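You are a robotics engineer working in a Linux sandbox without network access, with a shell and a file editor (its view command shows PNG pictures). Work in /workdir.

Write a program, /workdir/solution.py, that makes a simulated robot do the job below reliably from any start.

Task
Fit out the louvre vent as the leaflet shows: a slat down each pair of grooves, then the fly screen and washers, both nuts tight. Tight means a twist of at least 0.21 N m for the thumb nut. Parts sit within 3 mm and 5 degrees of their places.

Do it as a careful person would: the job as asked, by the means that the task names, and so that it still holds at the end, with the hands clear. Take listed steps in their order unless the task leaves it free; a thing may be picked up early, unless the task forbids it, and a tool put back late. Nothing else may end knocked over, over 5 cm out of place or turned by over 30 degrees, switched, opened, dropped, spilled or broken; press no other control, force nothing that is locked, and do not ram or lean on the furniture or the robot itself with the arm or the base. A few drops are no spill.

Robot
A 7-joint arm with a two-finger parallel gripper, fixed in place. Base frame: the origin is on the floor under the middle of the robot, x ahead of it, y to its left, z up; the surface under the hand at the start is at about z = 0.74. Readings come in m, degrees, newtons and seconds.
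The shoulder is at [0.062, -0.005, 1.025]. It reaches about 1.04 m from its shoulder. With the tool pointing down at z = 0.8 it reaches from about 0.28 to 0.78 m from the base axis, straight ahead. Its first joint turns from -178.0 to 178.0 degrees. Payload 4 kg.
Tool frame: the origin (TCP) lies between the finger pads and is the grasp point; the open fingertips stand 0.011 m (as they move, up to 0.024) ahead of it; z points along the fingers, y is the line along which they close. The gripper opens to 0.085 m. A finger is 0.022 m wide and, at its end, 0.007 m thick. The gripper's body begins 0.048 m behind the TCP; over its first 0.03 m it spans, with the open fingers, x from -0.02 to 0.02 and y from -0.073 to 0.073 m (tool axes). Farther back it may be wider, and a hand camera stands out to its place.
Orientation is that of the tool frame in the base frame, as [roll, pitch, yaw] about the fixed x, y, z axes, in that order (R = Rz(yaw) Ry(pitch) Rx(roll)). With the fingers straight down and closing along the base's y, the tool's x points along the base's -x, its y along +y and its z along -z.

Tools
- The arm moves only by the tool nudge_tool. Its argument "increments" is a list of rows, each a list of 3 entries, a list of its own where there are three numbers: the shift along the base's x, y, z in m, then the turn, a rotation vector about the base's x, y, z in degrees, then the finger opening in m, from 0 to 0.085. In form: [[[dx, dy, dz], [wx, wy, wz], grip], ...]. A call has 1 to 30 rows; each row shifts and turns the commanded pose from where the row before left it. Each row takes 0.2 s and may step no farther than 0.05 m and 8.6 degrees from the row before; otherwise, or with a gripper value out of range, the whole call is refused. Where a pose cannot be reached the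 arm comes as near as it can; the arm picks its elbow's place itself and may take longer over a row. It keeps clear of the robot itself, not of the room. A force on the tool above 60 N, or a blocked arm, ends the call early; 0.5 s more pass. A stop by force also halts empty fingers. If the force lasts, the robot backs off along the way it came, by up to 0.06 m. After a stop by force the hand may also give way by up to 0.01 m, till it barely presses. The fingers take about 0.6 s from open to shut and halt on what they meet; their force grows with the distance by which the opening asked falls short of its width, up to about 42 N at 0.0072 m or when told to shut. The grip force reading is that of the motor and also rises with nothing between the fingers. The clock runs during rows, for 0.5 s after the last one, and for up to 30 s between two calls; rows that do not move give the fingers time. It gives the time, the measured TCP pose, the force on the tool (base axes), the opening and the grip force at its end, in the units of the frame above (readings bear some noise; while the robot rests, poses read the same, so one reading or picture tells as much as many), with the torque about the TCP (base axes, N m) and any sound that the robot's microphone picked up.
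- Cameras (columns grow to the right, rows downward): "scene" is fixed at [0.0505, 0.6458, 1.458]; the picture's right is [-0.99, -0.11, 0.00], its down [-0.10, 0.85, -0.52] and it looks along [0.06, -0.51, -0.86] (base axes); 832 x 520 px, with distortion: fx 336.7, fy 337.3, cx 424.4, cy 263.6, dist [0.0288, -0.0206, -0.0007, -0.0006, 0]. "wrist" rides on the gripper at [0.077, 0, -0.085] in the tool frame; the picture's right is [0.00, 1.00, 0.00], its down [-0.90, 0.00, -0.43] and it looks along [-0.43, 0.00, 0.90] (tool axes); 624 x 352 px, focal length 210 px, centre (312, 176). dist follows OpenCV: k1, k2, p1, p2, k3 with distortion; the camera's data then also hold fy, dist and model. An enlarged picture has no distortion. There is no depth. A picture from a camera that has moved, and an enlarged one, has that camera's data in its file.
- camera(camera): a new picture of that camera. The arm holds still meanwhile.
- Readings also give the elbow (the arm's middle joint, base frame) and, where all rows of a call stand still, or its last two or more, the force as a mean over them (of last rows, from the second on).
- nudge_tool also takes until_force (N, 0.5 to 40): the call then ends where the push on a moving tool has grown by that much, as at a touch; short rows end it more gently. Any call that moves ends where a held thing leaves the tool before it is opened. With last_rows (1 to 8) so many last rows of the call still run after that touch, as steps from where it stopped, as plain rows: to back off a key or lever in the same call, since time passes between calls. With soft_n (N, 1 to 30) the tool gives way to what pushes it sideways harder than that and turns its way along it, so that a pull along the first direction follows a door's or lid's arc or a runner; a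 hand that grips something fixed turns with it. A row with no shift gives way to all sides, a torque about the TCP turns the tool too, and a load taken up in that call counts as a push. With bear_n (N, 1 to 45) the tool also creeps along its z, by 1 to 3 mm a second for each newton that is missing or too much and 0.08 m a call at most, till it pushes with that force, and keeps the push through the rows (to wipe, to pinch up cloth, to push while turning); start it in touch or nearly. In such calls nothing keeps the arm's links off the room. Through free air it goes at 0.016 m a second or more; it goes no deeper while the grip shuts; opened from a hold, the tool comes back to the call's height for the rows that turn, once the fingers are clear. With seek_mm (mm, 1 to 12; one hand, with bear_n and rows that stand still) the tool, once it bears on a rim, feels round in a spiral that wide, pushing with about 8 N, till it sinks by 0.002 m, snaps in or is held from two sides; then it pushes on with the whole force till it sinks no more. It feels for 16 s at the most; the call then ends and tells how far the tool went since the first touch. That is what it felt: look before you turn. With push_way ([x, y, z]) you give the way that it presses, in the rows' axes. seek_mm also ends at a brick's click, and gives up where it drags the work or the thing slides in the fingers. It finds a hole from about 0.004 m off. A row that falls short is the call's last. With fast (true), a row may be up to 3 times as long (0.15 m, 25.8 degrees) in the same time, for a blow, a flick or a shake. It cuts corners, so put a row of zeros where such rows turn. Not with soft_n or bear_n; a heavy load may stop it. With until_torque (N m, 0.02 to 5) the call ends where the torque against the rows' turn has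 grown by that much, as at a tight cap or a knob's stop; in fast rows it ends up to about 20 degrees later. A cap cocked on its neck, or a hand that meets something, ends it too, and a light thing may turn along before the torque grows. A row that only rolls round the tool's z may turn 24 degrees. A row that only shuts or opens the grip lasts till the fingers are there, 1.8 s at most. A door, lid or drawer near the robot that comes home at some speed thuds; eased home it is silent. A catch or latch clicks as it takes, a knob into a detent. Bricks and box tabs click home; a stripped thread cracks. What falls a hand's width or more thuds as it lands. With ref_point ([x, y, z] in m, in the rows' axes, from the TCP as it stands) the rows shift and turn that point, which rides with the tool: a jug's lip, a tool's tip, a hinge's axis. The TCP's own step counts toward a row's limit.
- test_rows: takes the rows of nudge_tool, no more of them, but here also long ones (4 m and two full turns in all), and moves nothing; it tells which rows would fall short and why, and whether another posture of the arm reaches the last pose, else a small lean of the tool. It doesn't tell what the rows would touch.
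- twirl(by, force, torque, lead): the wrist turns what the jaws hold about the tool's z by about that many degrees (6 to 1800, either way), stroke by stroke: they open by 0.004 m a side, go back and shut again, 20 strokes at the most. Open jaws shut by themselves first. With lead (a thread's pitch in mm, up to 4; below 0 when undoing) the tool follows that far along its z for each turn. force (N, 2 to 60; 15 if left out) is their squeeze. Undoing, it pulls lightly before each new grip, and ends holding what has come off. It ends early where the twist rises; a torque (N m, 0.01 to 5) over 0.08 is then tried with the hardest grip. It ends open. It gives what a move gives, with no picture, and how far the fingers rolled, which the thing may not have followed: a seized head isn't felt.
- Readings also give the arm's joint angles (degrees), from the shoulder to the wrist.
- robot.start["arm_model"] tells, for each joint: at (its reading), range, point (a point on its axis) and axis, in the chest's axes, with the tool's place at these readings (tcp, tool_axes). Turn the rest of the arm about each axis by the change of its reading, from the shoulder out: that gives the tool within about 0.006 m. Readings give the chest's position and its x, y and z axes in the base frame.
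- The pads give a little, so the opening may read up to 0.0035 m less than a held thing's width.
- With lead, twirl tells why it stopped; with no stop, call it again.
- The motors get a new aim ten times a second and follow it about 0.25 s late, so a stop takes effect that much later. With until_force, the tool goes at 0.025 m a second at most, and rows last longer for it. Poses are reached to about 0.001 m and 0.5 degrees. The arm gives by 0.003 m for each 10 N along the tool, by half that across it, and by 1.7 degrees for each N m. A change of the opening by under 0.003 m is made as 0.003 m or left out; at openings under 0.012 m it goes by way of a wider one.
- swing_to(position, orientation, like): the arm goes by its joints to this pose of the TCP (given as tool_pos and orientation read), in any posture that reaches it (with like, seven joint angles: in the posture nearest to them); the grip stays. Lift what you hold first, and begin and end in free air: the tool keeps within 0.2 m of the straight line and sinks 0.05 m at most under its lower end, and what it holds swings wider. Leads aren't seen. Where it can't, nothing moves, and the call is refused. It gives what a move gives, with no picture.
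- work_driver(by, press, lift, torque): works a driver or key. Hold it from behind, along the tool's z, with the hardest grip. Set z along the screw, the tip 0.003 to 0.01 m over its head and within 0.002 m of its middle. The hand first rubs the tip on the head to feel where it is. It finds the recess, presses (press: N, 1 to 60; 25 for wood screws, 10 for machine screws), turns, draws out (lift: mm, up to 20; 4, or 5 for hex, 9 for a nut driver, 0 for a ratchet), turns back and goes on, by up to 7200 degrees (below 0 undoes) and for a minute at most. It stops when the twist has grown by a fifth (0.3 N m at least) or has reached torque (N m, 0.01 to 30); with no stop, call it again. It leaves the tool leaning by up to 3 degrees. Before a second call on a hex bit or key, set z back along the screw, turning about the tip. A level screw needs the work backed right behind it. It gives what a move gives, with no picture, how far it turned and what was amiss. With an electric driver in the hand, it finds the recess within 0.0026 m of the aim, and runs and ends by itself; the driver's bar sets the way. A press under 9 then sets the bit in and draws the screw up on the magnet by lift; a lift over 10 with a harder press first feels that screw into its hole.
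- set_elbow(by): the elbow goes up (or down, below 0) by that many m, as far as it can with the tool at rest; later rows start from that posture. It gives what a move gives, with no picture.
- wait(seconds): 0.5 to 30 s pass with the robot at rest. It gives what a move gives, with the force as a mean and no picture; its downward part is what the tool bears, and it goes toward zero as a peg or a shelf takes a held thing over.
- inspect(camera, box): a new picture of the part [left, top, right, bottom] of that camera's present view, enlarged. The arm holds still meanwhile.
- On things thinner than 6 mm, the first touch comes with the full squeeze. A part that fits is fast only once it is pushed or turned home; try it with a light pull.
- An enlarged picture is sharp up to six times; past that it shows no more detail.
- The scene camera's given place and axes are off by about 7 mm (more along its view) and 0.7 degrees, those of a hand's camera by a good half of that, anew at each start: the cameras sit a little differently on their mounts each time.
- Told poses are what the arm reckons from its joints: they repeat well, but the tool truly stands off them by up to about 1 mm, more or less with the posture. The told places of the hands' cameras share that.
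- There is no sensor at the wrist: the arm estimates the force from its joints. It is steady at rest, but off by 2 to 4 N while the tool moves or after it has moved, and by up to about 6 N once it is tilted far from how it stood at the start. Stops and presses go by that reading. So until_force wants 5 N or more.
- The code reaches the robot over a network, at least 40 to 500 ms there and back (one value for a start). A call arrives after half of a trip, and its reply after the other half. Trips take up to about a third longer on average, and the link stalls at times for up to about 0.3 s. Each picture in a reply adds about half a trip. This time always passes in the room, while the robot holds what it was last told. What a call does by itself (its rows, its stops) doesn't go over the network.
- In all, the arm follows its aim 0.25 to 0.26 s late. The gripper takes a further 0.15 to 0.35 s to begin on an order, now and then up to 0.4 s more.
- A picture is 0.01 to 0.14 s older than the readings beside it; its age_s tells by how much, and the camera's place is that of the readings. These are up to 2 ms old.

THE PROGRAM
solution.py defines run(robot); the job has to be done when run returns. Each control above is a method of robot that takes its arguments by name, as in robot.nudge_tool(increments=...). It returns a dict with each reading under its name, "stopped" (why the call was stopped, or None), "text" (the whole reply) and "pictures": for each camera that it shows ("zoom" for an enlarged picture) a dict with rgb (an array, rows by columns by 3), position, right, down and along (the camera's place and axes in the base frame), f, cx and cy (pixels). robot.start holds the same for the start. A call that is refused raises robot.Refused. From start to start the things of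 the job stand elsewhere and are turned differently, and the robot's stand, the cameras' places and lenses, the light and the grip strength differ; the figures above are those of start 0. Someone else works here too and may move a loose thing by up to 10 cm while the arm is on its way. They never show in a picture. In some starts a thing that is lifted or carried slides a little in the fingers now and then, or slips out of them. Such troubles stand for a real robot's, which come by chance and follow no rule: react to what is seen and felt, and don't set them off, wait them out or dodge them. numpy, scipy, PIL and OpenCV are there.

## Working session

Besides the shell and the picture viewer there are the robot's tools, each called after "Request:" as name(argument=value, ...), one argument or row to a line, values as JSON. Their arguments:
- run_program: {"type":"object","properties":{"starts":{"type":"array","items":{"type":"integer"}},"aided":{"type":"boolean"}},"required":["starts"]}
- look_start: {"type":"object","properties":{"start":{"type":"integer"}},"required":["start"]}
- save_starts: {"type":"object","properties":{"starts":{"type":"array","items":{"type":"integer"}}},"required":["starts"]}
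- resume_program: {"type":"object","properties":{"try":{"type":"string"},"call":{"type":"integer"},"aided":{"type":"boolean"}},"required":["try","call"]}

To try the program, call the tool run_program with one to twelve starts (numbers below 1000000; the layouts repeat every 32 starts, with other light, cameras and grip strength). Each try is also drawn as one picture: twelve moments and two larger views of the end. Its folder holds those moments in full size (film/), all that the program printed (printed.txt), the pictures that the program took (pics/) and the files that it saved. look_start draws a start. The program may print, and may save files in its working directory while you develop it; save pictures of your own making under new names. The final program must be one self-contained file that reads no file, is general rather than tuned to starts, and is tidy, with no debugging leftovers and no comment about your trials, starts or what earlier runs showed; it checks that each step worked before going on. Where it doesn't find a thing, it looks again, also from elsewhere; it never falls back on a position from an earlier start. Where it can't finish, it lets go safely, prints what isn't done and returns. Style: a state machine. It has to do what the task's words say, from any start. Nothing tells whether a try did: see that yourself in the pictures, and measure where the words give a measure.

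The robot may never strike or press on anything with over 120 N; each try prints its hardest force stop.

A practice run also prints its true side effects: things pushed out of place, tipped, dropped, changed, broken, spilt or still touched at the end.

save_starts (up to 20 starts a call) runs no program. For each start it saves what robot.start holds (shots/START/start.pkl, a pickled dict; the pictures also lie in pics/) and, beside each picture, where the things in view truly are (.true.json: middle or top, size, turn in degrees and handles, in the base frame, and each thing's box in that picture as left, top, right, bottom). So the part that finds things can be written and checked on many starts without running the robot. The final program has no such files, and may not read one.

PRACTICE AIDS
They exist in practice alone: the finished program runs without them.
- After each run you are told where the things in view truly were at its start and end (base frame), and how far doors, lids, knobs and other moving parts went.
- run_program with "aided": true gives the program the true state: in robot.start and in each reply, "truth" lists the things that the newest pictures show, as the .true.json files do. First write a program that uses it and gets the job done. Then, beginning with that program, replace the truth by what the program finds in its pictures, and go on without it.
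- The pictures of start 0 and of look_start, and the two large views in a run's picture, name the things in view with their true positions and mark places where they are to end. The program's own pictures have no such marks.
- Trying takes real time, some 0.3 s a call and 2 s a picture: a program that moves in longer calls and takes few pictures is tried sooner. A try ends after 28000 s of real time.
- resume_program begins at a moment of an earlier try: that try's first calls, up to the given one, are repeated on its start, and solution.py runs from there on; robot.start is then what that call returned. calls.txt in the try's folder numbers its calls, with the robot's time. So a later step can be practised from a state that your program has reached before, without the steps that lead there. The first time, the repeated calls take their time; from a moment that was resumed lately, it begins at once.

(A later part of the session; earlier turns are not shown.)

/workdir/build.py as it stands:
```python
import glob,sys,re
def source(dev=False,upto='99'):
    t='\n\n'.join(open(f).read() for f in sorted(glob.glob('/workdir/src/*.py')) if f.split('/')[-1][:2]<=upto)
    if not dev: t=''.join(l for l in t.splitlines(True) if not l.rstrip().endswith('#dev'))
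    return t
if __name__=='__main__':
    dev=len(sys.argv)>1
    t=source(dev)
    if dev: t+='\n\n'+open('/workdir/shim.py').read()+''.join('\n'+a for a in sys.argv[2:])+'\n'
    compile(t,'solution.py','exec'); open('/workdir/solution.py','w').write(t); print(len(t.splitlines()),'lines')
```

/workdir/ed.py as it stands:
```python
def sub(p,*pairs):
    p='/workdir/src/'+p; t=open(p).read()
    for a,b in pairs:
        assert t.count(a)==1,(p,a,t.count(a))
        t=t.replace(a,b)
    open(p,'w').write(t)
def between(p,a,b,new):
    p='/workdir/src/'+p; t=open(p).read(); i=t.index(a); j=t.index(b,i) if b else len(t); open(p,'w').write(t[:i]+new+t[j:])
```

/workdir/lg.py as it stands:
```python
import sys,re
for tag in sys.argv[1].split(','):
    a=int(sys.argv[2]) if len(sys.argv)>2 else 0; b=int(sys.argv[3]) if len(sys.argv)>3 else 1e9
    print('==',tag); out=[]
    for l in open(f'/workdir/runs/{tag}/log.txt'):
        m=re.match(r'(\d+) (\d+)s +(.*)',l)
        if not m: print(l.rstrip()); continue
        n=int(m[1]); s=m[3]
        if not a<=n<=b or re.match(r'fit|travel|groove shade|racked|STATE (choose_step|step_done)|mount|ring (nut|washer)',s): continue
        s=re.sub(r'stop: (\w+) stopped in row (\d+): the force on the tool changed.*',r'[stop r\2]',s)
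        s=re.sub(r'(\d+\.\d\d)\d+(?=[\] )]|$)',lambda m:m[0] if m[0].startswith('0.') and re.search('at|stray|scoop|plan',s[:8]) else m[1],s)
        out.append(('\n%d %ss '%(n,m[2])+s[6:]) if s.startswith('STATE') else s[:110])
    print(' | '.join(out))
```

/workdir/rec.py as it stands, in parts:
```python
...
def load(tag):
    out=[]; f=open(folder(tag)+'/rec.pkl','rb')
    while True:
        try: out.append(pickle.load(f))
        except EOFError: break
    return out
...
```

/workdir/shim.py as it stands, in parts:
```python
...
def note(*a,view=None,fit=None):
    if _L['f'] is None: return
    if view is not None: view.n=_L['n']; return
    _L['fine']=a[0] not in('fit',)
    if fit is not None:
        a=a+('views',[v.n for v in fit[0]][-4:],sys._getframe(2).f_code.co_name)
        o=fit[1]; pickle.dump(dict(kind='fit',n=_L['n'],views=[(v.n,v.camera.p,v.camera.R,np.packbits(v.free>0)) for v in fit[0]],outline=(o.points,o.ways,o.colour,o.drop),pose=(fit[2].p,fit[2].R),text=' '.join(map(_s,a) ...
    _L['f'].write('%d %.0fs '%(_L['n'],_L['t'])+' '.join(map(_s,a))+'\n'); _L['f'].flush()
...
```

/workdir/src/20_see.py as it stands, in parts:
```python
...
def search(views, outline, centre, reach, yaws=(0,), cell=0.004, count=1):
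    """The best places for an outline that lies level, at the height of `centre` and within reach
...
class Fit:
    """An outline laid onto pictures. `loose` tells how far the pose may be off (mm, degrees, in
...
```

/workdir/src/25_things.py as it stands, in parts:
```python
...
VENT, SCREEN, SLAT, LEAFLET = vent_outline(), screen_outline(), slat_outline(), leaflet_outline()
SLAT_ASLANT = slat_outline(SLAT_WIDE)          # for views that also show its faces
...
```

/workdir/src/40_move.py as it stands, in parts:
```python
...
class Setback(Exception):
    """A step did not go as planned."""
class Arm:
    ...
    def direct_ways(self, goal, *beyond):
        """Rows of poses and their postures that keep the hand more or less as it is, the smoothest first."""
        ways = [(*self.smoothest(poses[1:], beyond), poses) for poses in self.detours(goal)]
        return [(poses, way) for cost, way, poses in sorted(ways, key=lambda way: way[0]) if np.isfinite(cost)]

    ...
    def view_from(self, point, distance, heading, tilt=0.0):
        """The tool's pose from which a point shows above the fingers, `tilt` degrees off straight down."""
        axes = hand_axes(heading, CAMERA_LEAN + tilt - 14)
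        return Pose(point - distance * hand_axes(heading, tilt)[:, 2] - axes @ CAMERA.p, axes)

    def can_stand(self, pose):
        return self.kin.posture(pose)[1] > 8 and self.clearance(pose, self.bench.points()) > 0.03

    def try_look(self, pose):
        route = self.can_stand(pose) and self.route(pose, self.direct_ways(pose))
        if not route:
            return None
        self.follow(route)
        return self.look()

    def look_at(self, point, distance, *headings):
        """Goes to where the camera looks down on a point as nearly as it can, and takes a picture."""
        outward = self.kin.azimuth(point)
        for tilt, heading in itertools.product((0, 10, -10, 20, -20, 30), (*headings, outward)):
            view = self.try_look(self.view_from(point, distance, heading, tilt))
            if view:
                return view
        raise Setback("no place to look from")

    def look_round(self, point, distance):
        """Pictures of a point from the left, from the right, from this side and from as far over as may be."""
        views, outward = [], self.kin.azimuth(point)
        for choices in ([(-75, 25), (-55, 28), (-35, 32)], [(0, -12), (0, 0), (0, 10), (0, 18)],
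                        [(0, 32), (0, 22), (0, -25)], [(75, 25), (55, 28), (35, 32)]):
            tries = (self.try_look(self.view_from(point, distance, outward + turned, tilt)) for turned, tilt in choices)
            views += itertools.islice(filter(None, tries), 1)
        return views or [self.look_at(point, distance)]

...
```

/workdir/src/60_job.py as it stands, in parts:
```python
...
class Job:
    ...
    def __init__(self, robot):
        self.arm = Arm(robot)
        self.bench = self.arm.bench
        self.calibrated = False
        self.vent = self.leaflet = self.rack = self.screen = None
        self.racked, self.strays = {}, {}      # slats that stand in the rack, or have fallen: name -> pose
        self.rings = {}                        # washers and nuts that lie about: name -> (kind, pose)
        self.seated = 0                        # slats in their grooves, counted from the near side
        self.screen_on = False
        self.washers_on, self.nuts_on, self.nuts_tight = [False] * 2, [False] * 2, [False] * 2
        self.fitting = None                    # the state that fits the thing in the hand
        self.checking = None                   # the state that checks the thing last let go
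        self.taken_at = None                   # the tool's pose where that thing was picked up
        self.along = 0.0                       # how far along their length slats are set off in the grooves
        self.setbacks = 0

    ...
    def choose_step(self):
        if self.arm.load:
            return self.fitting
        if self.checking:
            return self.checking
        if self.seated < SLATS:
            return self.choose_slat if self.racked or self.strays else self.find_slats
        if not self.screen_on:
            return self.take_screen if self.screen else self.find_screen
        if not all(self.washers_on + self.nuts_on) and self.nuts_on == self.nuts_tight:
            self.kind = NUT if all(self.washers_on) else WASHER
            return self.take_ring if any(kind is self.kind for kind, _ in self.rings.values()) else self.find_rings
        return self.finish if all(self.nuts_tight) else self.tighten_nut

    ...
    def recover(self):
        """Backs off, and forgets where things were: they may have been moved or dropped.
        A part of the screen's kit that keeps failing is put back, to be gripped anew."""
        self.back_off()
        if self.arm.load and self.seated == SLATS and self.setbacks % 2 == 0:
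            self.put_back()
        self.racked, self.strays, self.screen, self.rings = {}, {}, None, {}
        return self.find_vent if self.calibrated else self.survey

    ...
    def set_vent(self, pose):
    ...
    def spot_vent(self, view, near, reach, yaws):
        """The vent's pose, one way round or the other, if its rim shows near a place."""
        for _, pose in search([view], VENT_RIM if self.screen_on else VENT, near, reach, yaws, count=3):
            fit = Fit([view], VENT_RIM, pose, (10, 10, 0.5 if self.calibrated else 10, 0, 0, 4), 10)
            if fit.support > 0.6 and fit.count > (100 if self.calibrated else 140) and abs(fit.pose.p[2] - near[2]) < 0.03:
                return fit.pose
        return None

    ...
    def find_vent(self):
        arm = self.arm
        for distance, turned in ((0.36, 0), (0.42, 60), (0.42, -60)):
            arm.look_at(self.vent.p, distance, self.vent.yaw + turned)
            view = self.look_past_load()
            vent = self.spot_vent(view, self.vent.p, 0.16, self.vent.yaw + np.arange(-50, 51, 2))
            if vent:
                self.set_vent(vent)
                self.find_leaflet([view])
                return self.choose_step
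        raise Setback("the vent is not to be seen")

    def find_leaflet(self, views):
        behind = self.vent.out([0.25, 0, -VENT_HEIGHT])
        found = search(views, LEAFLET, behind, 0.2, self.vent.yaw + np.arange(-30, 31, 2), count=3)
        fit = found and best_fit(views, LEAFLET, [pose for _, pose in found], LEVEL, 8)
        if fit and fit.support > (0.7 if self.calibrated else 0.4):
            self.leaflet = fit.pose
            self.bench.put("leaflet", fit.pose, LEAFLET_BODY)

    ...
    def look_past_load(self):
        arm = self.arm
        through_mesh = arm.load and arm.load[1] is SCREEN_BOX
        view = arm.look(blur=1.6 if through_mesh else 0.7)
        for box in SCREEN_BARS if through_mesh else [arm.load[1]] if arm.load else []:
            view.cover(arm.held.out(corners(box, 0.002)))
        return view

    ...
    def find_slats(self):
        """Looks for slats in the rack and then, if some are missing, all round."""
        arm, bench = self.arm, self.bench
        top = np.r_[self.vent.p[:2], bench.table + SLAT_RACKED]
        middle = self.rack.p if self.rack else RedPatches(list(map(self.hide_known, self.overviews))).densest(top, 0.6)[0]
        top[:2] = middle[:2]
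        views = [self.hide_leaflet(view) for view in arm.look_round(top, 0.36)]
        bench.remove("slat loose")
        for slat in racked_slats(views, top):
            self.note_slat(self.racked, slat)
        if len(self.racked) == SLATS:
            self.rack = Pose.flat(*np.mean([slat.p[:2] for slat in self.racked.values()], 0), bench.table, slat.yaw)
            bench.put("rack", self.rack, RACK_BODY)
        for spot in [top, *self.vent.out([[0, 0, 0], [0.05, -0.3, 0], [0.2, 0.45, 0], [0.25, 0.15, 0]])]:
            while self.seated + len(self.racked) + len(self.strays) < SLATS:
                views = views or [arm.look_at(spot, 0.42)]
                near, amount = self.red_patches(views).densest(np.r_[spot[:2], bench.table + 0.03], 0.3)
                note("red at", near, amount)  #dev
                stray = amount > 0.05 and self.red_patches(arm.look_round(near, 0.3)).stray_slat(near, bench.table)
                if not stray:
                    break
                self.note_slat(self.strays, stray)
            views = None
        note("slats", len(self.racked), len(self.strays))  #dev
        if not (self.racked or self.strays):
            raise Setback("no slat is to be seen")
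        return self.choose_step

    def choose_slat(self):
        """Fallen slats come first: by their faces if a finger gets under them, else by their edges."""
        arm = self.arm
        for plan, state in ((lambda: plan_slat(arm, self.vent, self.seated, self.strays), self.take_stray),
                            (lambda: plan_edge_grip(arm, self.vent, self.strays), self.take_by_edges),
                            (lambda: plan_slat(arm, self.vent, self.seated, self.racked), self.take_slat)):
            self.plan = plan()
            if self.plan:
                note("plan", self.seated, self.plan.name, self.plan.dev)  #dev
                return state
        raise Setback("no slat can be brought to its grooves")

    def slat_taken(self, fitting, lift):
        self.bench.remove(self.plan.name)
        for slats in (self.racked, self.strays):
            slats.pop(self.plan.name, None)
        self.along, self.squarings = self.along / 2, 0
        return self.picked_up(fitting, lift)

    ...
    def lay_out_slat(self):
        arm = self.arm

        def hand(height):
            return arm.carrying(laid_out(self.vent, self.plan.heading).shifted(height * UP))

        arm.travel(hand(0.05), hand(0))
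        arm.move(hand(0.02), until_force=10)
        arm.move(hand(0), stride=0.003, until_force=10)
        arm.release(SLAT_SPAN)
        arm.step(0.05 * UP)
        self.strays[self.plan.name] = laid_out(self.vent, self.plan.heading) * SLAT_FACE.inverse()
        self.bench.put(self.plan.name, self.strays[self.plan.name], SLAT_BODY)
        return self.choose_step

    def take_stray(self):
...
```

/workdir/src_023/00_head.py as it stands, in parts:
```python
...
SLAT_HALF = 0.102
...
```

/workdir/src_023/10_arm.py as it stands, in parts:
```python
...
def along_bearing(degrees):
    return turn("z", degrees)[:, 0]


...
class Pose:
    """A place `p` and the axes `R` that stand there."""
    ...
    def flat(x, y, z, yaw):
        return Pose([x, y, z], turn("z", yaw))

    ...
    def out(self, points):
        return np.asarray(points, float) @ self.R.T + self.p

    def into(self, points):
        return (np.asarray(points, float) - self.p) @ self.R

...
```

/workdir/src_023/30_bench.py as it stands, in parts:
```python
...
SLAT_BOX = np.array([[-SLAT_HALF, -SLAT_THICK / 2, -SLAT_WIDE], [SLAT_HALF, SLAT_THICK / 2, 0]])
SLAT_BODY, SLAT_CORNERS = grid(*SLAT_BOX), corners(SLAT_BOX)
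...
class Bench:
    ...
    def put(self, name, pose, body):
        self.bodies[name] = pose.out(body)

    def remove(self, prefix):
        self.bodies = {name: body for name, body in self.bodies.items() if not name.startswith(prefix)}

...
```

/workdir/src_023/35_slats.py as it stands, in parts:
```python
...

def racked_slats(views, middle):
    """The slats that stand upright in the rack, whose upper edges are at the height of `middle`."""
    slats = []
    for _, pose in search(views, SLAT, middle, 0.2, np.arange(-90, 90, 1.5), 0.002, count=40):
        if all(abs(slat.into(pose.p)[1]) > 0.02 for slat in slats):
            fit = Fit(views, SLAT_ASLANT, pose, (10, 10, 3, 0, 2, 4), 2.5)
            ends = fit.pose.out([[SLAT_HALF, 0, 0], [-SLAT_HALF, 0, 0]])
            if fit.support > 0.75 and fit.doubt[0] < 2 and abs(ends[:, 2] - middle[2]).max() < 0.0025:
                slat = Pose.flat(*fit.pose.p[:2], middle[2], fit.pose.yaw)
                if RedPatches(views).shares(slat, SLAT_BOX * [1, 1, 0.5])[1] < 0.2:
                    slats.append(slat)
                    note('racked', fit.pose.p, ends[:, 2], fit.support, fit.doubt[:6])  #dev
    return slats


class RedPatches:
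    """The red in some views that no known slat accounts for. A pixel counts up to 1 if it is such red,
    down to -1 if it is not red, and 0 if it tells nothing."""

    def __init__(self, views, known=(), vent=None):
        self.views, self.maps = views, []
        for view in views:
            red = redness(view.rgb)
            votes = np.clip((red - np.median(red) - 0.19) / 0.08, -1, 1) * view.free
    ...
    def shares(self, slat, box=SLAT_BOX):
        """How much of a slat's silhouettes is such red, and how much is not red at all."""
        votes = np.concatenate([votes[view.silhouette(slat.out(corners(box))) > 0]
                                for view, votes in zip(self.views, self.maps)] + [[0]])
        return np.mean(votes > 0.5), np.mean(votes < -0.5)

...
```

View /workdir/runs/025_start46/film.png

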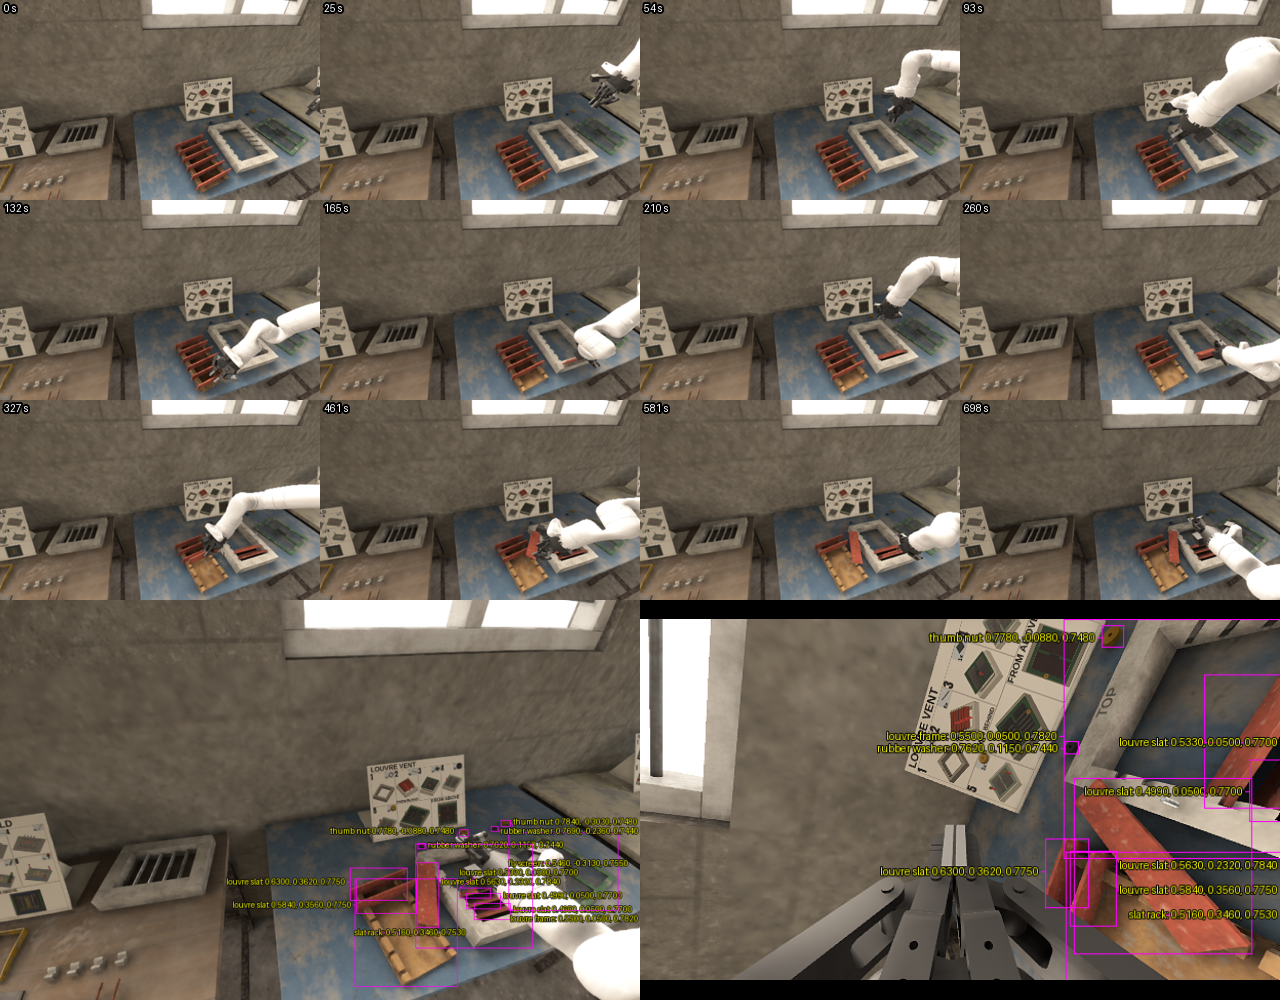

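```bash
cd /workdir; cat > t36.py <<'EOF'
from rec import *
import re,glob
for d in sorted(glob.glob('runs/02[345]_*')):
    tag=d[5:]; f=open(d+'/rec.pkl','rb'); F=[]; T=None
    while True:
        r=pickle.load(f)
        if r['kind']=='call':
            if r['n']>60: break
            for t in r['reply'].get('truth',[]):
                if t['name']=='leaflet': T=t
        elif r['kind']=='fit' and abs(np.abs(r['outline'][0][:,1]).max()-0.21)<0.001: F.append(r)
    yaw=T['yaw']+90; foot=np.array(T['centre'])-0.0704*along_bearing(yaw); out=[]
    for n in sorted({r['n'] for r in F}):
        G=[(int(re.search(r'sup (\S+) (\d+)',r['text'])[2]),re.search(r'sup (\S+)',r['text'])[1],r) for r in F if r['n']==n]
        c,s,r=max(G,key=lambda g:g[0]); out.append('%s/%d err %d'%(s,c,1e3*np.linalg.norm((r['pose'][0]-foot)[:2])))
    print(tag[:3],tag[9:],*out,sep=' | ')
EOF
python t36.py
```

```text
023 | 32 | 0.89/130 err 26 | 0.89/719 err 22
023 | 33 | 0.93/112 err 19 | 0.87/597 err 25
023 | 34 | 0.93/130 err 24 | 0.85/749 err 24
023 | 35 | 0.93/125 err 20 | 0.90/674 err 22
023 | 36 | 0.92/117 err 16 | 0.92/697 err 23
023 | 37 | 0.94/123 err 17 | 0.87/671 err 25
023 | 38 | 0.86/121 err 26 | 0.85/714 err 22
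023 | 39 | 0.91/129 err 20 | 0.81/716 err 23
023 | 40 | 0.95/114 err 19 | 0.72/512 err 21
023 | 41 | 0.95/117 err 22 | 0.78/576 err 21
023 | 42 | 0.48/75 err 279 | 0.95/130 err 21 | 0.84/635 err 22
023 | 43 | 0.96/121 err 24 | 0.83/609 err 24
024 | 32 | 0.89/130 err 26 | 0.88/716 err 22
024 | 33 | 0.93/112 err 19 | 0.91/622 err 23
024 | 37 | 0.94/122 err 18 | 0.87/672 err 25
024 | 39 | 0.90/125 err 20 | 0.84/741 err 23
024 | 40 | 0.95/113 err 19 | 0.72/516 err 21
024 | 43 | 0.96/120 err 24 | 0.83/612 err 24
025 | 44 | 0.95/112 err 18 | 0.78/557 err 21
025 | 45 | 0.94/123 err 21 | 0.90/691 err 22
025 | 46 | 0.95/115 err 23 | 0.80/632 err 21
025 | 47 | 0.90/121 err 27 | 0.91/696 err 23
025 | 48 | 0.94/122 err 25 | 0.89/698 err 22
025 | 49 | 0.91/123 err 24 | 0.89/677 err 22
025 | 50 | 0.90/122 err 23 | 0.78/666 err 21
025 | 51 | 0.87/125 err 23 | 0.90/763 err 22
025 | 52 | 0.80/123 err 25 | 0.88/759 err 21
025 | 53 | 0.90/120 err 22 | 0.93/690 err 22
025 | 54 | 0.91/131 err 28 | 0.75/601 err 24
025 | 55 | 0.92/120 err 24 | 0.83/635 err 24
```

```bash
cd /workdir; cat ed.py; cp -r src src_025; python - <<'EOF'
from ed import *
sub('60_job',
("""                self.set_vent(vent)
                self.find_leaflet([view])
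""","""                self.set_vent(vent)
"""),
("""            arm.look_at(self.vent.p, distance, self.vent.yaw + turned)
            view = self.look_past_load()
            vent = self.spot_vent(view, self.vent.p""","""            arm.look_at(self.vent.p, distance, self.vent.yaw + turned)
            vent = self.spot_vent(self.look_past_load(), self.vent.p"""),
("fit.support > (0.7 if self.calibrated else 0.4):","fit.support > 0.5:"),
("""        self.rings = {} ""","""        self.slats_known = False               # whether none of them may have moved since they were seen
        self.rings = {} """),
("self.choose_slat if self.racked or self.strays else self.find_slats","self.choose_slat if self.slats_known else self.find_slats"),
("""        self.racked, self.strays, self.screen, self.rings = {}, {}, None, {}
""","""        self.slats_known, self.screen, self.rings = False, None, {}
"""),
("""        bench.remove("slat loose")
        for slat in racked_slats(views, top):
""","""        bench.remove("slat loose")
        earlier, self.racked, self.strays = self.racked.values(), {}, {}
        for slat in racked_slats(views, top, earlier):
"""),
("""            raise Setback("no slat is to be seen")
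""","""            raise Setback("no slat is to be seen")
        self.slats_known = True
"""),
("""        \"\"\"Fallen slats come first: by their faces if a finger gets under them, else by their edges.\"\"\"
        arm = self.arm
""","""        \"\"\"Fallen slats come first: by their faces if a finger gets under them, else by their edges.
        Where one is out of reach, the racked ones, which it may hide, are taken in the same way.\"\"\"
        arm, unrack = self.arm, self.take_stray if self.strays else self.take_slat
"""),
("self.racked), self.take_slat)):","self.racked), unrack)):"),
("""            slats.pop(self.plan.name, None)
""","""            slats.pop(self.plan.name, None)
        self.slats_known = bool(self.racked) and not self.strays
"""),
("""        self.bench.put(self.plan.name, self.strays[self.plan.name], SLAT_BODY)
""","""        self.bench.put(self.plan.name, self.strays[self.plan.name], SLAT_BODY)
        self.slats_known = len(self.strays) == 1
"""),
)
between('35_slats','def racked_slats','class RedPatches','''def racked_slats(views, middle, earlier):
    """The slats that stand upright in the rack, whose upper edges are at the height of `middle`.
    One that was seen earlier and may now be hidden under a fallen one still counts, if all is red there."""
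    slats, red = [], RedPatches(views)

    def is_new(pose):
        return all(abs(slat.into(pose.p)[1]) > 0.02 for slat in slats)

    def is_red(slat):
        return red.shares(slat, SLAT_BOX * [1, 1, 0.5])[1] < 0.2

    for _, pose in search(views, SLAT, middle, 0.2, np.arange(-90, 90, 1.5), 0.002, count=40):
        if is_new(pose):
            fit = Fit(views, SLAT_ASLANT, pose, (10, 10, 3, 0, 2, 4), 2.5)
            ends = fit.pose.out([[SLAT_HALF, 0, 0], [-SLAT_HALF, 0, 0]])
            slat = Pose.flat(*fit.pose.p[:2], middle[2], fit.pose.yaw)
            if fit.support > 0.75 and fit.doubt[0] < 2 and abs(ends[:, 2] - middle[2]).max() < 0.0025 and is_red(slat):
                slats.append(slat)
                note('racked', fit.pose.p, ends[:, 2], fit.support, fit.doubt[:6])  #dev
    note('hidden', [red.shares(slat, SLAT_BOX * [1, 1, 0.5]) for slat in earlier if is_new(slat)])  #dev
    return slats + [slat for slat in earlier if is_new(slat) and is_red(slat)]


''')
sub('40_move',
("""    def try_look(self, pose):
        route = self.can_stand(pose) and self.route(pose, self.direct_ways(pose))
""","""    def try_look(self, pose, ways):
        route = self.can_stand(pose) and self.route(pose, ways(pose))
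"""),
("""        for tilt, heading in itertools.product((0, 10, -10, 20, -20, 30), (*headings, outward)):
            view = self.try_look(self.view_from(point, distance, heading, tilt))
""","""        for ways, tilt, heading in itertools.product((self.direct_ways, self.winding_ways), (0, 10, -10, 20, -20, 30),
                                                     (*headings, outward)):
            view = self.try_look(self.view_from(point, distance, heading, tilt), ways)
"""),
("""            tries = (self.try_look(self.view_from(point, distance, outward + turned, tilt)) for turned, tilt in choices)
            views += itertools.islice(filter(None, tries), 1)
""","""            poses = [self.view_from(point, distance, outward + turned, tilt) for turned, tilt in choices]
            views += itertools.islice(filter(None, (self.try_look(pose, self.direct_ways) for pose in poses)), 1)
"""))
EOF
python build.py dev; for s in 45 47 48 50 51 52 53 54 55; do python lg.py 025_start$s | grep -v "check_slat\|insert_slat\|recover\|find_vent\|carry_slat |" | awk '/DROP/{p=7} p>0{print; p--}' | sed 's/red at [^|]*| //g' | cut -c1-260; echo ==; done
```

```text
def sub(p,*pairs):
    p='/workdir/src/'+p; t=open(p).read()
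    for a,b in pairs:
        assert t.count(a)==1,(p,a,t.count(a))
        t=t.replace(a,b)
    open(p,'w').write(t)
def between(p,a,b,new):
    p='/workdir/src/'+p; t=open(p).read(); i=t.index(a); j=t.index(b,i) if b else len(t); open(p,'w').write(t[:i]+new+t[j:])
2004 lines
==
==
==
==
==
==
==
==
==Traceback (most recent call last):
  File "<stdin>", line 2, in <module>
  File "/workdir/ed.py", line 2, in sub
    p='/workdir/src/'+p; t=open(p).read()
                           ~~~~^^^
FileNotFoundError: [Errno 2] No such file or directory: '/workdir/src/60_job'
```

```bash
cd /workdir; cat > e1.py <<'EOF'
from ed import *
sub('60_job.py',
("""                self.set_vent(vent)
                self.find_leaflet([view])
""","""                self.set_vent(vent)
"""),
("""            view = self.look_past_load()
            vent = self.spot_vent(view, self.vent.p""","""            vent = self.spot_vent(self.look_past_load(), self.vent.p"""),
("fit.support > (0.7 if self.calibrated else 0.4):","fit.support > 0.5:"),
("""        self.rings = {}                        #""","""        self.slats_known = False               # whether none of them may have moved since they were seen
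        self.rings = {}                        #"""),
("self.choose_slat if self.racked or self.strays else self.find_slats","self.choose_slat if self.slats_known else self.find_slats"),
("""        self.racked, self.strays, self.screen, self.rings = {}, {}, None, {}
""","""        self.slats_known, self.screen, self.rings = False, None, {}
"""),
("""        bench.remove("slat loose")
        for slat in racked_slats(views, top):
""","""        bench.remove("slat loose")
        earlier, self.racked, self.strays = self.racked.values(), {}, {}
        for slat in racked_slats(views, top, earlier):
"""),
("""            raise Setback("no slat is to be seen")
""","""            raise Setback("no slat is to be seen")
        self.slats_known = True
"""),
("""        \"\"\"Fallen slats come first: by their faces if a finger gets under them, else by their edges.\"\"\"
        arm = self.arm
""","""        \"\"\"Fallen slats come first: by their faces if a finger gets under them, else by their edges.
        Where one is out of reach, the racked ones, which it may hide, are taken in the same way.\"\"\"
        arm, unrack = self.arm, self.take_stray if self.strays else self.take_slat
"""),
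("self.racked), self.take_slat)):","self.racked), unrack)):"),
("""            slats.pop(self.plan.name, None)
""","""            slats.pop(self.plan.name, None)
        self.slats_known = bool(self.racked) and not self.strays
"""),
("""        self.bench.put(self.plan.name, self.strays[self.plan.name], SLAT_BODY)
""","""        self.bench.put(self.plan.name, self.strays[self.plan.name], SLAT_BODY)
        self.slats_known = len(self.strays) == 1
"""),
)
between('35_slats.py','def racked_slats','class RedPatches','''def racked_slats(views, middle, earlier):
    """The slats that stand upright in the rack, whose upper edges are at the height of `middle`.
    One that was seen earlier and may now be hidden under a fallen one still counts, if all is red there."""
    slats, red = [], RedPatches(views)

    def is_new(pose):
        return all(abs(slat.into(pose.p)[1]) > 0.02 for slat in slats)

    def is_red(slat):
        return red.shares(slat, SLAT_BOX * [1, 1, 0.5])[1] < 0.2

    for _, pose in search(views, SLAT, middle, 0.2, np.arange(-90, 90, 1.5), 0.002, count=40):
        if is_new(pose):
            fit = Fit(views, SLAT_ASLANT, pose, (10, 10, 3, 0, 2, 4), 2.5)
            ends = fit.pose.out([[SLAT_HALF, 0, 0], [-SLAT_HALF, 0, 0]])
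            slat = Pose.flat(*fit.pose.p[:2], middle[2], fit.pose.yaw)
            if fit.support > 0.75 and fit.doubt[0] < 2 and abs(ends[:, 2] - middle[2]).max() < 0.0025 and is_red(slat):
                slats.append(slat)
                note('racked', fit.pose.p, ends[:, 2], fit.support, fit.doubt[:6])  #dev
    note('hidden', [red.shares(slat, SLAT_BOX * [1, 1, 0.5]) for slat in earlier if is_new(slat)])  #dev
    return slats + [slat for slat in earlier if is_new(slat) and is_red(slat)]


''')
sub('40_move.py',
("""    def try_look(self, pose):
        route = self.can_stand(pose) and self.route(pose, self.direct_ways(pose))
""","""    def try_look(self, pose, ways):
        route = self.can_stand(pose) and self.route(pose, ways(pose))
"""),
("""        for tilt, heading in itertools.product((0, 10, -10, 20, -20, 30), (*headings, outward)):
            view = self.try_look(self.view_from(point, distance, heading, tilt))
""","""        for ways, tilt, heading in itertools.product((self.direct_ways, self.winding_ways), (0, 10, -10, 20, -20, 30),
                                                     (*headings, outward)):
            view = self.try_look(self.view_from(point, distance, heading, tilt), ways)
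"""),
("""            tries = (self.try_look(self.view_from(point, distance, outward + turned, tilt)) for turned, tilt in choices)
            views += itertools.islice(filter(None, tries), 1)
""","""            poses = [self.view_from(point, distance, outward + turned, tilt) for turned, tilt in choices]
            views += itertools.islice(filter(None, (self.try_look(pose, self.direct_ways) for pose in poses)), 1)
"""))
EOF
python e1.py; python build.py dev; for s in 45 47 48 50 51 52 53 54 55; do python lg.py 025_start$s | grep -v "check_slat\|insert_slat\|recover\|find_vent" | awk '/SETBACK/{p=7} p>0{print; p--}' | sed 's/red at [^|]*| //g; s/touch [^|]*| //; s/press [^|]*| //g' | cut -c1-220; echo ==; done
```

```text
2017 lines
100 207s take_slat | SETBACK slipped (test) | DROP at [0.4135 0.4111 0.8923] lifted [0.0589 -0.0383 0.0943] carry_slat | 
125 256s find_slats | stray [0.3983 0.3990 0.7825 -59.26 -8.57 -52.65] -18838.24 0.9203 0.0048 | slats 4 1 | 
155 337s choose_slat | plan 1 slat loose 4 (0 0.0110 -0.0600 25.52 50.78) | 
155 337s take_by_edges | 
170 383s lay_out_slat | 
179 406s choose_slat | plan 1 slat loose 4 (20 0.0000 0.0300 -25.00 0.0340 25.74 51.69) | 
179 406s take_stray | scoop 0.0107 [-6.20 -3.00 11.50] | scoop 0.0061 [-0.2000 -2.20 -1.90] | 
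228 518s take_slat | SETBACK slipped (test) | DROP at [0.4229 0.4478 0.8811] lifted [0.0258 -0.0199 0.0833] carry_slat | 
255 569s find_slats | stray [0.3906 0.4326 0.7686 -67.48 0.2487 -86.97] -23108.77 0.9865 0.0040 | slats 3 1 | 
287 659s choose_slat | plan 2 slat loose 3 (0 0.0110 0.0000 42.12 48.17) | 
287 659s take_by_edges | 
300 703s lay_out_slat | [stop r7] | 
306 715s choose_slat | plan 2 slat loose 3 (20 0.0000 0.0300 -25.00 0.0360 25.75 55.15) | 
306 715s take_stray | scoop 0.0116 [-5.60 -3.30 10.50] | scoop 0.0061 [-0.8000 -3.00 -1.80] | 
==
42 94s take_slat | SETBACK slipped (test) | DROP at [0.3960 0.4732 0.8981] lifted [-0.0381 -0.0296 0.0855] carry_slat | 
63 131s find_slats | stray [0.3998 0.4756 0.7604 86.42 0.2747 50.23] -18593.30 0.9761 0.0043 | slats 5 1 | 
96 216s choose_slat | plan 0 slat loose 5 (20 0.0000 0.0160 -45.00 0.0260 34.60 86.43) | 
96 216s take_stray | scoop 0.0137 [-4.60 -1.50 16.30] | scoop 0.0061 [-0.3000 -1.30 -1.00] | 
108 252s carry_slat | slat shift 0.4380 | 
113 262s square_slat | squared [0.52 -0.36 -2.46] [-0.01 -0.18 0.01] | 
121 278s carry_slat | slat shift -0.0305 | 
289 559s take_slat | SETBACK slipped (test) | DROP at [0.4676 0.2318 0.9205] lifted [-0.1501 -0.2577 0.1218] carry_slat | 
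318 610s find_slats | stray [0.4200 0.2425 0.8013 -103.33 -1.35 94.89] -7961.39 0.3086 0.0006 | slats 1 1 | 
348 690s choose_slat | plan 4 slat loose 1 (35 0.0000 0.0160 -50.00 0.0360 45.31 246.25) | 
348 690s take_stray | scoop 0.0151 [3.00 -1.40 10.20] | scoop 0.0061 [0.6000 -1.80 -0.9000] | 
357 737s carry_slat | slat shift -5.24 | 
364 752s square_slat | squared [1.01 -0.33 7.16] [0.00 -0.03 0.01] | squared [-0.25 -0.15 -8.64] [0.07 0.00 -0.00] | 
381 784s carry_slat | slat shift -0.1773 | 
==
91 197s take_slat | SETBACK slipped (test) | DROP at [0.4427 0.3731 0.8825] lifted [-0.0124 -0.0358 0.0837] carry_slat | 
121 253s find_slats | stray [0.4047 0.3655 0.7692 110.32 0.2604 91.73] -22582.57 0.9695 0.0049 | slats 4 1 | 
150 333s choose_slat | plan 1 slat loose 4 (25 0.0000 0.0220 -35.00 0.0360 35.19 33.07) | 
150 333s take_stray | scoop 0.0152 [-1.30 -2.40 11.30] | scoop 0.0061 [-0.6000 0.6000 0.2000] | 
160 375s carry_slat | slat shift -0.5019 | 
163 378s square_slat | squared [1.26 -0.22 -1.29] [-0.01 0.07 0.01] | 
171 396s carry_slat | slat shift -0.1151 | 
349 736s take_slat | SETBACK slipped (test) | DROP at [0.6393 0.3569 0.9076] lifted [0.0046 -0.0929 0.1088] carry_slat | 
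378 793s find_slats | stray [0.5936 0.3444 0.7654 107.59 -11.78 -88.14] -21077.48 0.9633 0.0129 | slats 0 1 | 
410 889s choose_slat | plan 5 slat loose 0 (20 0.0000 0.0160 -55.00 0.0360 24.45 21.81) | 
410 889s take_stray | scoop 0.0213 [-2.70 -1.90 8.70] | scoop 0.0061 [-1.40 0.3000 -3.00] | 
423 945s carry_slat | slat shift -2.13 | 
426 948s square_slat | squared [1.17 0.00 0.22] [-0.05 -0.58 -0.03] | 
434 966s carry_slat | slat shift 0.0293 | 
==
83 174s take_slat | SETBACK slipped (test) | DROP at [0.4320 0.1831 0.9019] lifted [0.0144 -0.1239 0.1056] carry_slat | 
108 224s find_slats | stray [0.3964 0.2192 0.7961 -91.18 -20.51 63.51] -17495.08 0.7239 0.0014 | slats 4 1 | 
139 306s choose_slat | plan 1 slat loose 4 (35 0.0200 0.0300 45.00 0.0260 16.30 175.70) | 
139 306s take_stray | scoop 0.0060 [4.50 1.00 7.50] | scoop 0.0060 [-1.00 -0.5000 -3.40] | 
151 347s carry_slat | REFUSED swing_to it found no way there; nothing moved | swing refused [56.90 9.80 35.10 129.60 147.20 -25.30 -78.00] [57.72 4.64 26.33 126.26 125.02 -5.39 -21.96] | REFUSED swing_to it found no way 
158 363s square_slat | squared [-1.61 0.52 -15.79] [-0.05 -0.22 0.02] | 
165 378s carry_slat | slat shift 0.0166 | 
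360 724s take_slat | SETBACK slipped (test) | DROP at [0.4764 0.1953 0.9083] lifted [-0.0263 -0.1300 0.1104] carry_slat | 
389 778s find_slats | stray [0.5310 0.2335 0.7785 -105.17 -19.77 94.68] -19334.94 0.8750 0.0045 | slats 0 1 | 
422 865s choose_slat | plan 5 slat loose 0 (30 0.0200 0.0300 45.00 0.0320 17.41 238.15) | 
422 865s take_stray | scoop 0.0064 [3.60 3.80 19.80] | scoop 0.0060 [-0.4000 0.2000 -2.40] | 
438 921s carry_slat | slat shift 4.91 | 
444 933s square_slat | squared [0.13 0.23 -10.15] [0.00 -0.37 -0.00] | 
452 953s carry_slat | slat shift -0.2413 | 
==
188 382s take_slat | SETBACK slipped (test) | DROP at [0.5080 0.3785 0.8966] lifted [0.0412 -0.0156 0.0975] carry_slat | 
211 429s find_slats | stray [0.4767 0.3533 0.7778 73.61 0.4315 60.88] -18806.28 0.8207 0.0023 | slats 3 1 | 
242 516s choose_slat | plan 2 slat loose 3 (0 0.0110 0.0800 25.83 49.51) | 
242 516s take_by_edges | 
250 553s lay_out_slat | [stop r7] | 
257 570s choose_slat | plan 2 slat loose 3 (25 0.0000 0.0300 -30.00 0.0360 22.13 47.62) | 
257 570s take_stray | scoop 0.0065 [1.80 0.1000 22.20] | scoop 0.0061 [1.80 -1.80 -0.6000] | 
367 804s take_slat | SETBACK slipped (test) | DROP at [0.5208 0.0997 0.9104] lifted [-0.0346 -0.2685 0.1118] carry_slat | 
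398 864s find_slats | stray [0.5339 0.0766 0.7763 -87.36 -17.66 93.49] -21985.44 0.9485 0.0002 | slats 1 1 | 
428 950s choose_slat | plan 4 slat loose 1 (12 0.0110 -0.1000 38.14 48.14) | 
428 950s take_by_edges | 
440 997s lay_out_slat | [stop r7] | 
445 1007s choose_slat | plan 4 slat loose 1 (20 0.0000 0.0300 -45.00 0.0360 28.59 29.92) | 
445 1007s take_stray | scoop 0.0198 [-5.40 -2.20 14.60] | scoop 0.0061 [-1.00 -0.7000 -0.9000] | 
==
43 91s take_slat | SETBACK slipped (test) | DROP at [0.4258 0.4070 0.8985] lifted [-0.0345 -0.0514 0.0868] carry_slat | 
63 126s find_slats | stray [0.4536 0.3866 0.7685 81.42 -0.4701 87.44] -22772.18 0.9664 0.0016 | slats 5 1 | 
94 206s choose_slat | plan 0 slat loose 5 (0 0.0110 -0.0550 38.73 48.95) | 
94 206s take_by_edges | 
103 240s lay_out_slat | 
109 251s choose_slat | plan 0 slat loose 5 (20 0.0000 0.0160 -25.00 0.0260 45.55 46.29) | 
109 251s take_stray | scoop 0.0077 [-0.7000 0.3000 11.50] | scoop 0.0059 [0.6000 1.10 -2.20] | 
260 509s take_slat | SETBACK slipped (test) | DROP at [0.5481 0.4375 0.8909] lifted [-0.0044 -0.0176 0.0932] carry_slat | 
288 553s find_slats | stray [0.5670 0.4318 0.7690 -91.87 -0.4172 -90.29] -19611.11 0.8503 0.0036 | slats 2 1 | 
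321 641s choose_slat | plan 3 slat loose 2 (20 0.0000 0.0160 -55.00 0.0360 21.80 64.35) | 
321 641s take_stray | scoop 0.0177 [-5.40 -1.60 14.30] | scoop 0.0059 [-0.8000 1.10 -2.70] | 
335 700s carry_slat | slat shift -0.7432 | 
338 704s square_slat | squared [1.06 -0.31 -1.07] [0.03 -0.15 -0.03] | 
345 717s carry_slat | slat shift 0.0134 | 
==
50 122s take_slat | SETBACK slipped (test) | DROP at [0.3378 0.3856 0.9050] lifted [-0.0353 -0.0032 0.0928] carry_slat | 
72 166s find_slats | stray [0.2982 0.3933 0.7436 -102.37 0.1247 90.64] -19376.93 0.9238 0.0084 | slats 5 1 | 
102 249s choose_slat | plan 0 slat loose 5 (0 0.0052 0.0000 33.36 53.83) | 
102 249s take_by_edges | 
114 294s lay_out_slat | 
120 307s choose_slat | plan 0 slat loose 5 (25 0.0000 0.0160 -25.00 0.0240 28.73 51.36) | 
120 307s take_stray | scoop 0.0088 [1.80 3.50 10.20] | scoop 0.0061 [1.20 2.50 -3.50] | 
275 608s take_slat | SETBACK slipped (test) | DROP at [0.4711 0.3383 0.8825] lifted [-0.0391 -0.0359 0.0844] carry_slat | 
299 655s find_slats | stray [0.4511 0.3393 0.7646 87.55 8.88 90.70] -22770.41 0.9533 0.0104 | slats 2 1 | 
329 738s choose_slat | plan 3 slat loose 2 (0 0.0110 0.0000 52.19 53.11) | 
329 738s take_by_edges | 
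342 786s lay_out_slat | [stop r7] | 
348 798s choose_slat | plan 3 slat loose 2 (20 0.0000 0.0300 -30.00 0.0360 25.61 48.79) | 
348 798s take_stray | scoop 0.0061 [-0.2000 2.50 19.10] | scoop 0.0061 [1.10 1.00 -2.20] | 
==
43 96s take_slat | SETBACK slipped (test) | DROP at [0.3647 0.4544 0.9026] lifted [-0.0040 -0.0335 0.0898] carry_slat | 
68 136s find_slats | stray [0.3169 0.4757 0.7442 -102.14 -0.0500 90.34] -13552.74 0.7785 0.0558 | slats 5 1 | 
99 218s choose_slat | plan 0 slat loose 5 (0 0.0052 -0.0800 34.03 53.08) | 
99 218s take_by_edges | 
112 262s lay_out_slat | 
118 274s choose_slat | plan 0 slat loose 5 (20 0.0000 0.0160 -25.00 0.0260 32.87 54.21) | 
118 274s take_stray | scoop 0.0097 [-3.00 -1.00 11.00] | scoop 0.0060 [-0.8000 1.20 0.5000] | 
337 652s take_slat | SETBACK slipped (test) | DROP at [0.4112 0.4462 0.9032] lifted [-0.0476 -0.0242 0.1042] carry_slat | 
360 696s find_slats | stray [0.4379 0.4447 0.7690 84.51 0.4745 93.73] -19636.33 0.9239 0.0198 | slats 1 1 | 
390 777s choose_slat | plan 4 slat loose 1 (20 0.0000 0.0160 50.00 0.0360 29.44 163.74) | 
390 777s take_stray | scoop 0.0183 [-2.10 -1.40 14.00] | scoop 0.0060 [-1.10 -0.9000 0.1000] | 
408 837s carry_slat | slat shift -0.3646 | 
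415 850s square_slat | squared [-1.21 0.08 -0.12] [-0.01 -0.56 0.00] | 
422 864s carry_slat | slat shift 0.0339 | 
==
95 181s take_slat | SETBACK slipped (test) | DROP at [0.3593 0.2765 0.9146] lifted [0.0016 -0.1372 0.1148] carry_slat | 
126 233s find_slats | stray [0.3662 0.2977 0.7982 94.32 15.97 51.87] -18650.19 0.8026 0.0032 | slats 4 1 | 
157 312s choose_slat | plan 1 slat loose 4 (30 0.0200 0.0300 0 0.0300 25.27 93.58) | 
157 312s take_stray | scoop 0.0061 [-2.90 -1.50 3.00] | scoop 0.0061 [-2.70 -1.50 2.90] | 
168 346s carry_slat | slat shift 0.4585 | 
172 354s square_slat | squared [0.97 0.13 -0.73] [-0.02 0.07 0.01] | 
179 368s carry_slat | slat shift -0.0664 | 
255 495s take_slat | SETBACK slipped (test) | DROP at [0.4268 0.3365 0.8917] lifted [-0.0202 -0.0553 0.0917] carry_slat | 
284 542s find_slats | stray [0.4499 0.3401 0.7683 78.25 8.60 -92.03] -22060.01 0.8814 0.0019 | slats 2 1 | 
315 620s choose_slat | plan 3 slat loose 2 (0 0.0110 -0.0750 46.71 45.63) | 
315 620s take_by_edges | 
323 660s lay_out_slat | 
329 672s choose_slat | plan 3 slat loose 2 (25 0.0000 0.0300 -30.00 0.0360 21.43 51.61) | 
329 672s take_stray | scoop 0.0064 [-2.60 0.8000 20.80] | scoop 0.0061 [0.3000 1.40 -0.4000] | 
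==
```

```bash
cd /workdir; rm -f runs/01[1-4]_*/rec.pkl; python build.py dev
```

```text
2017 lines
```

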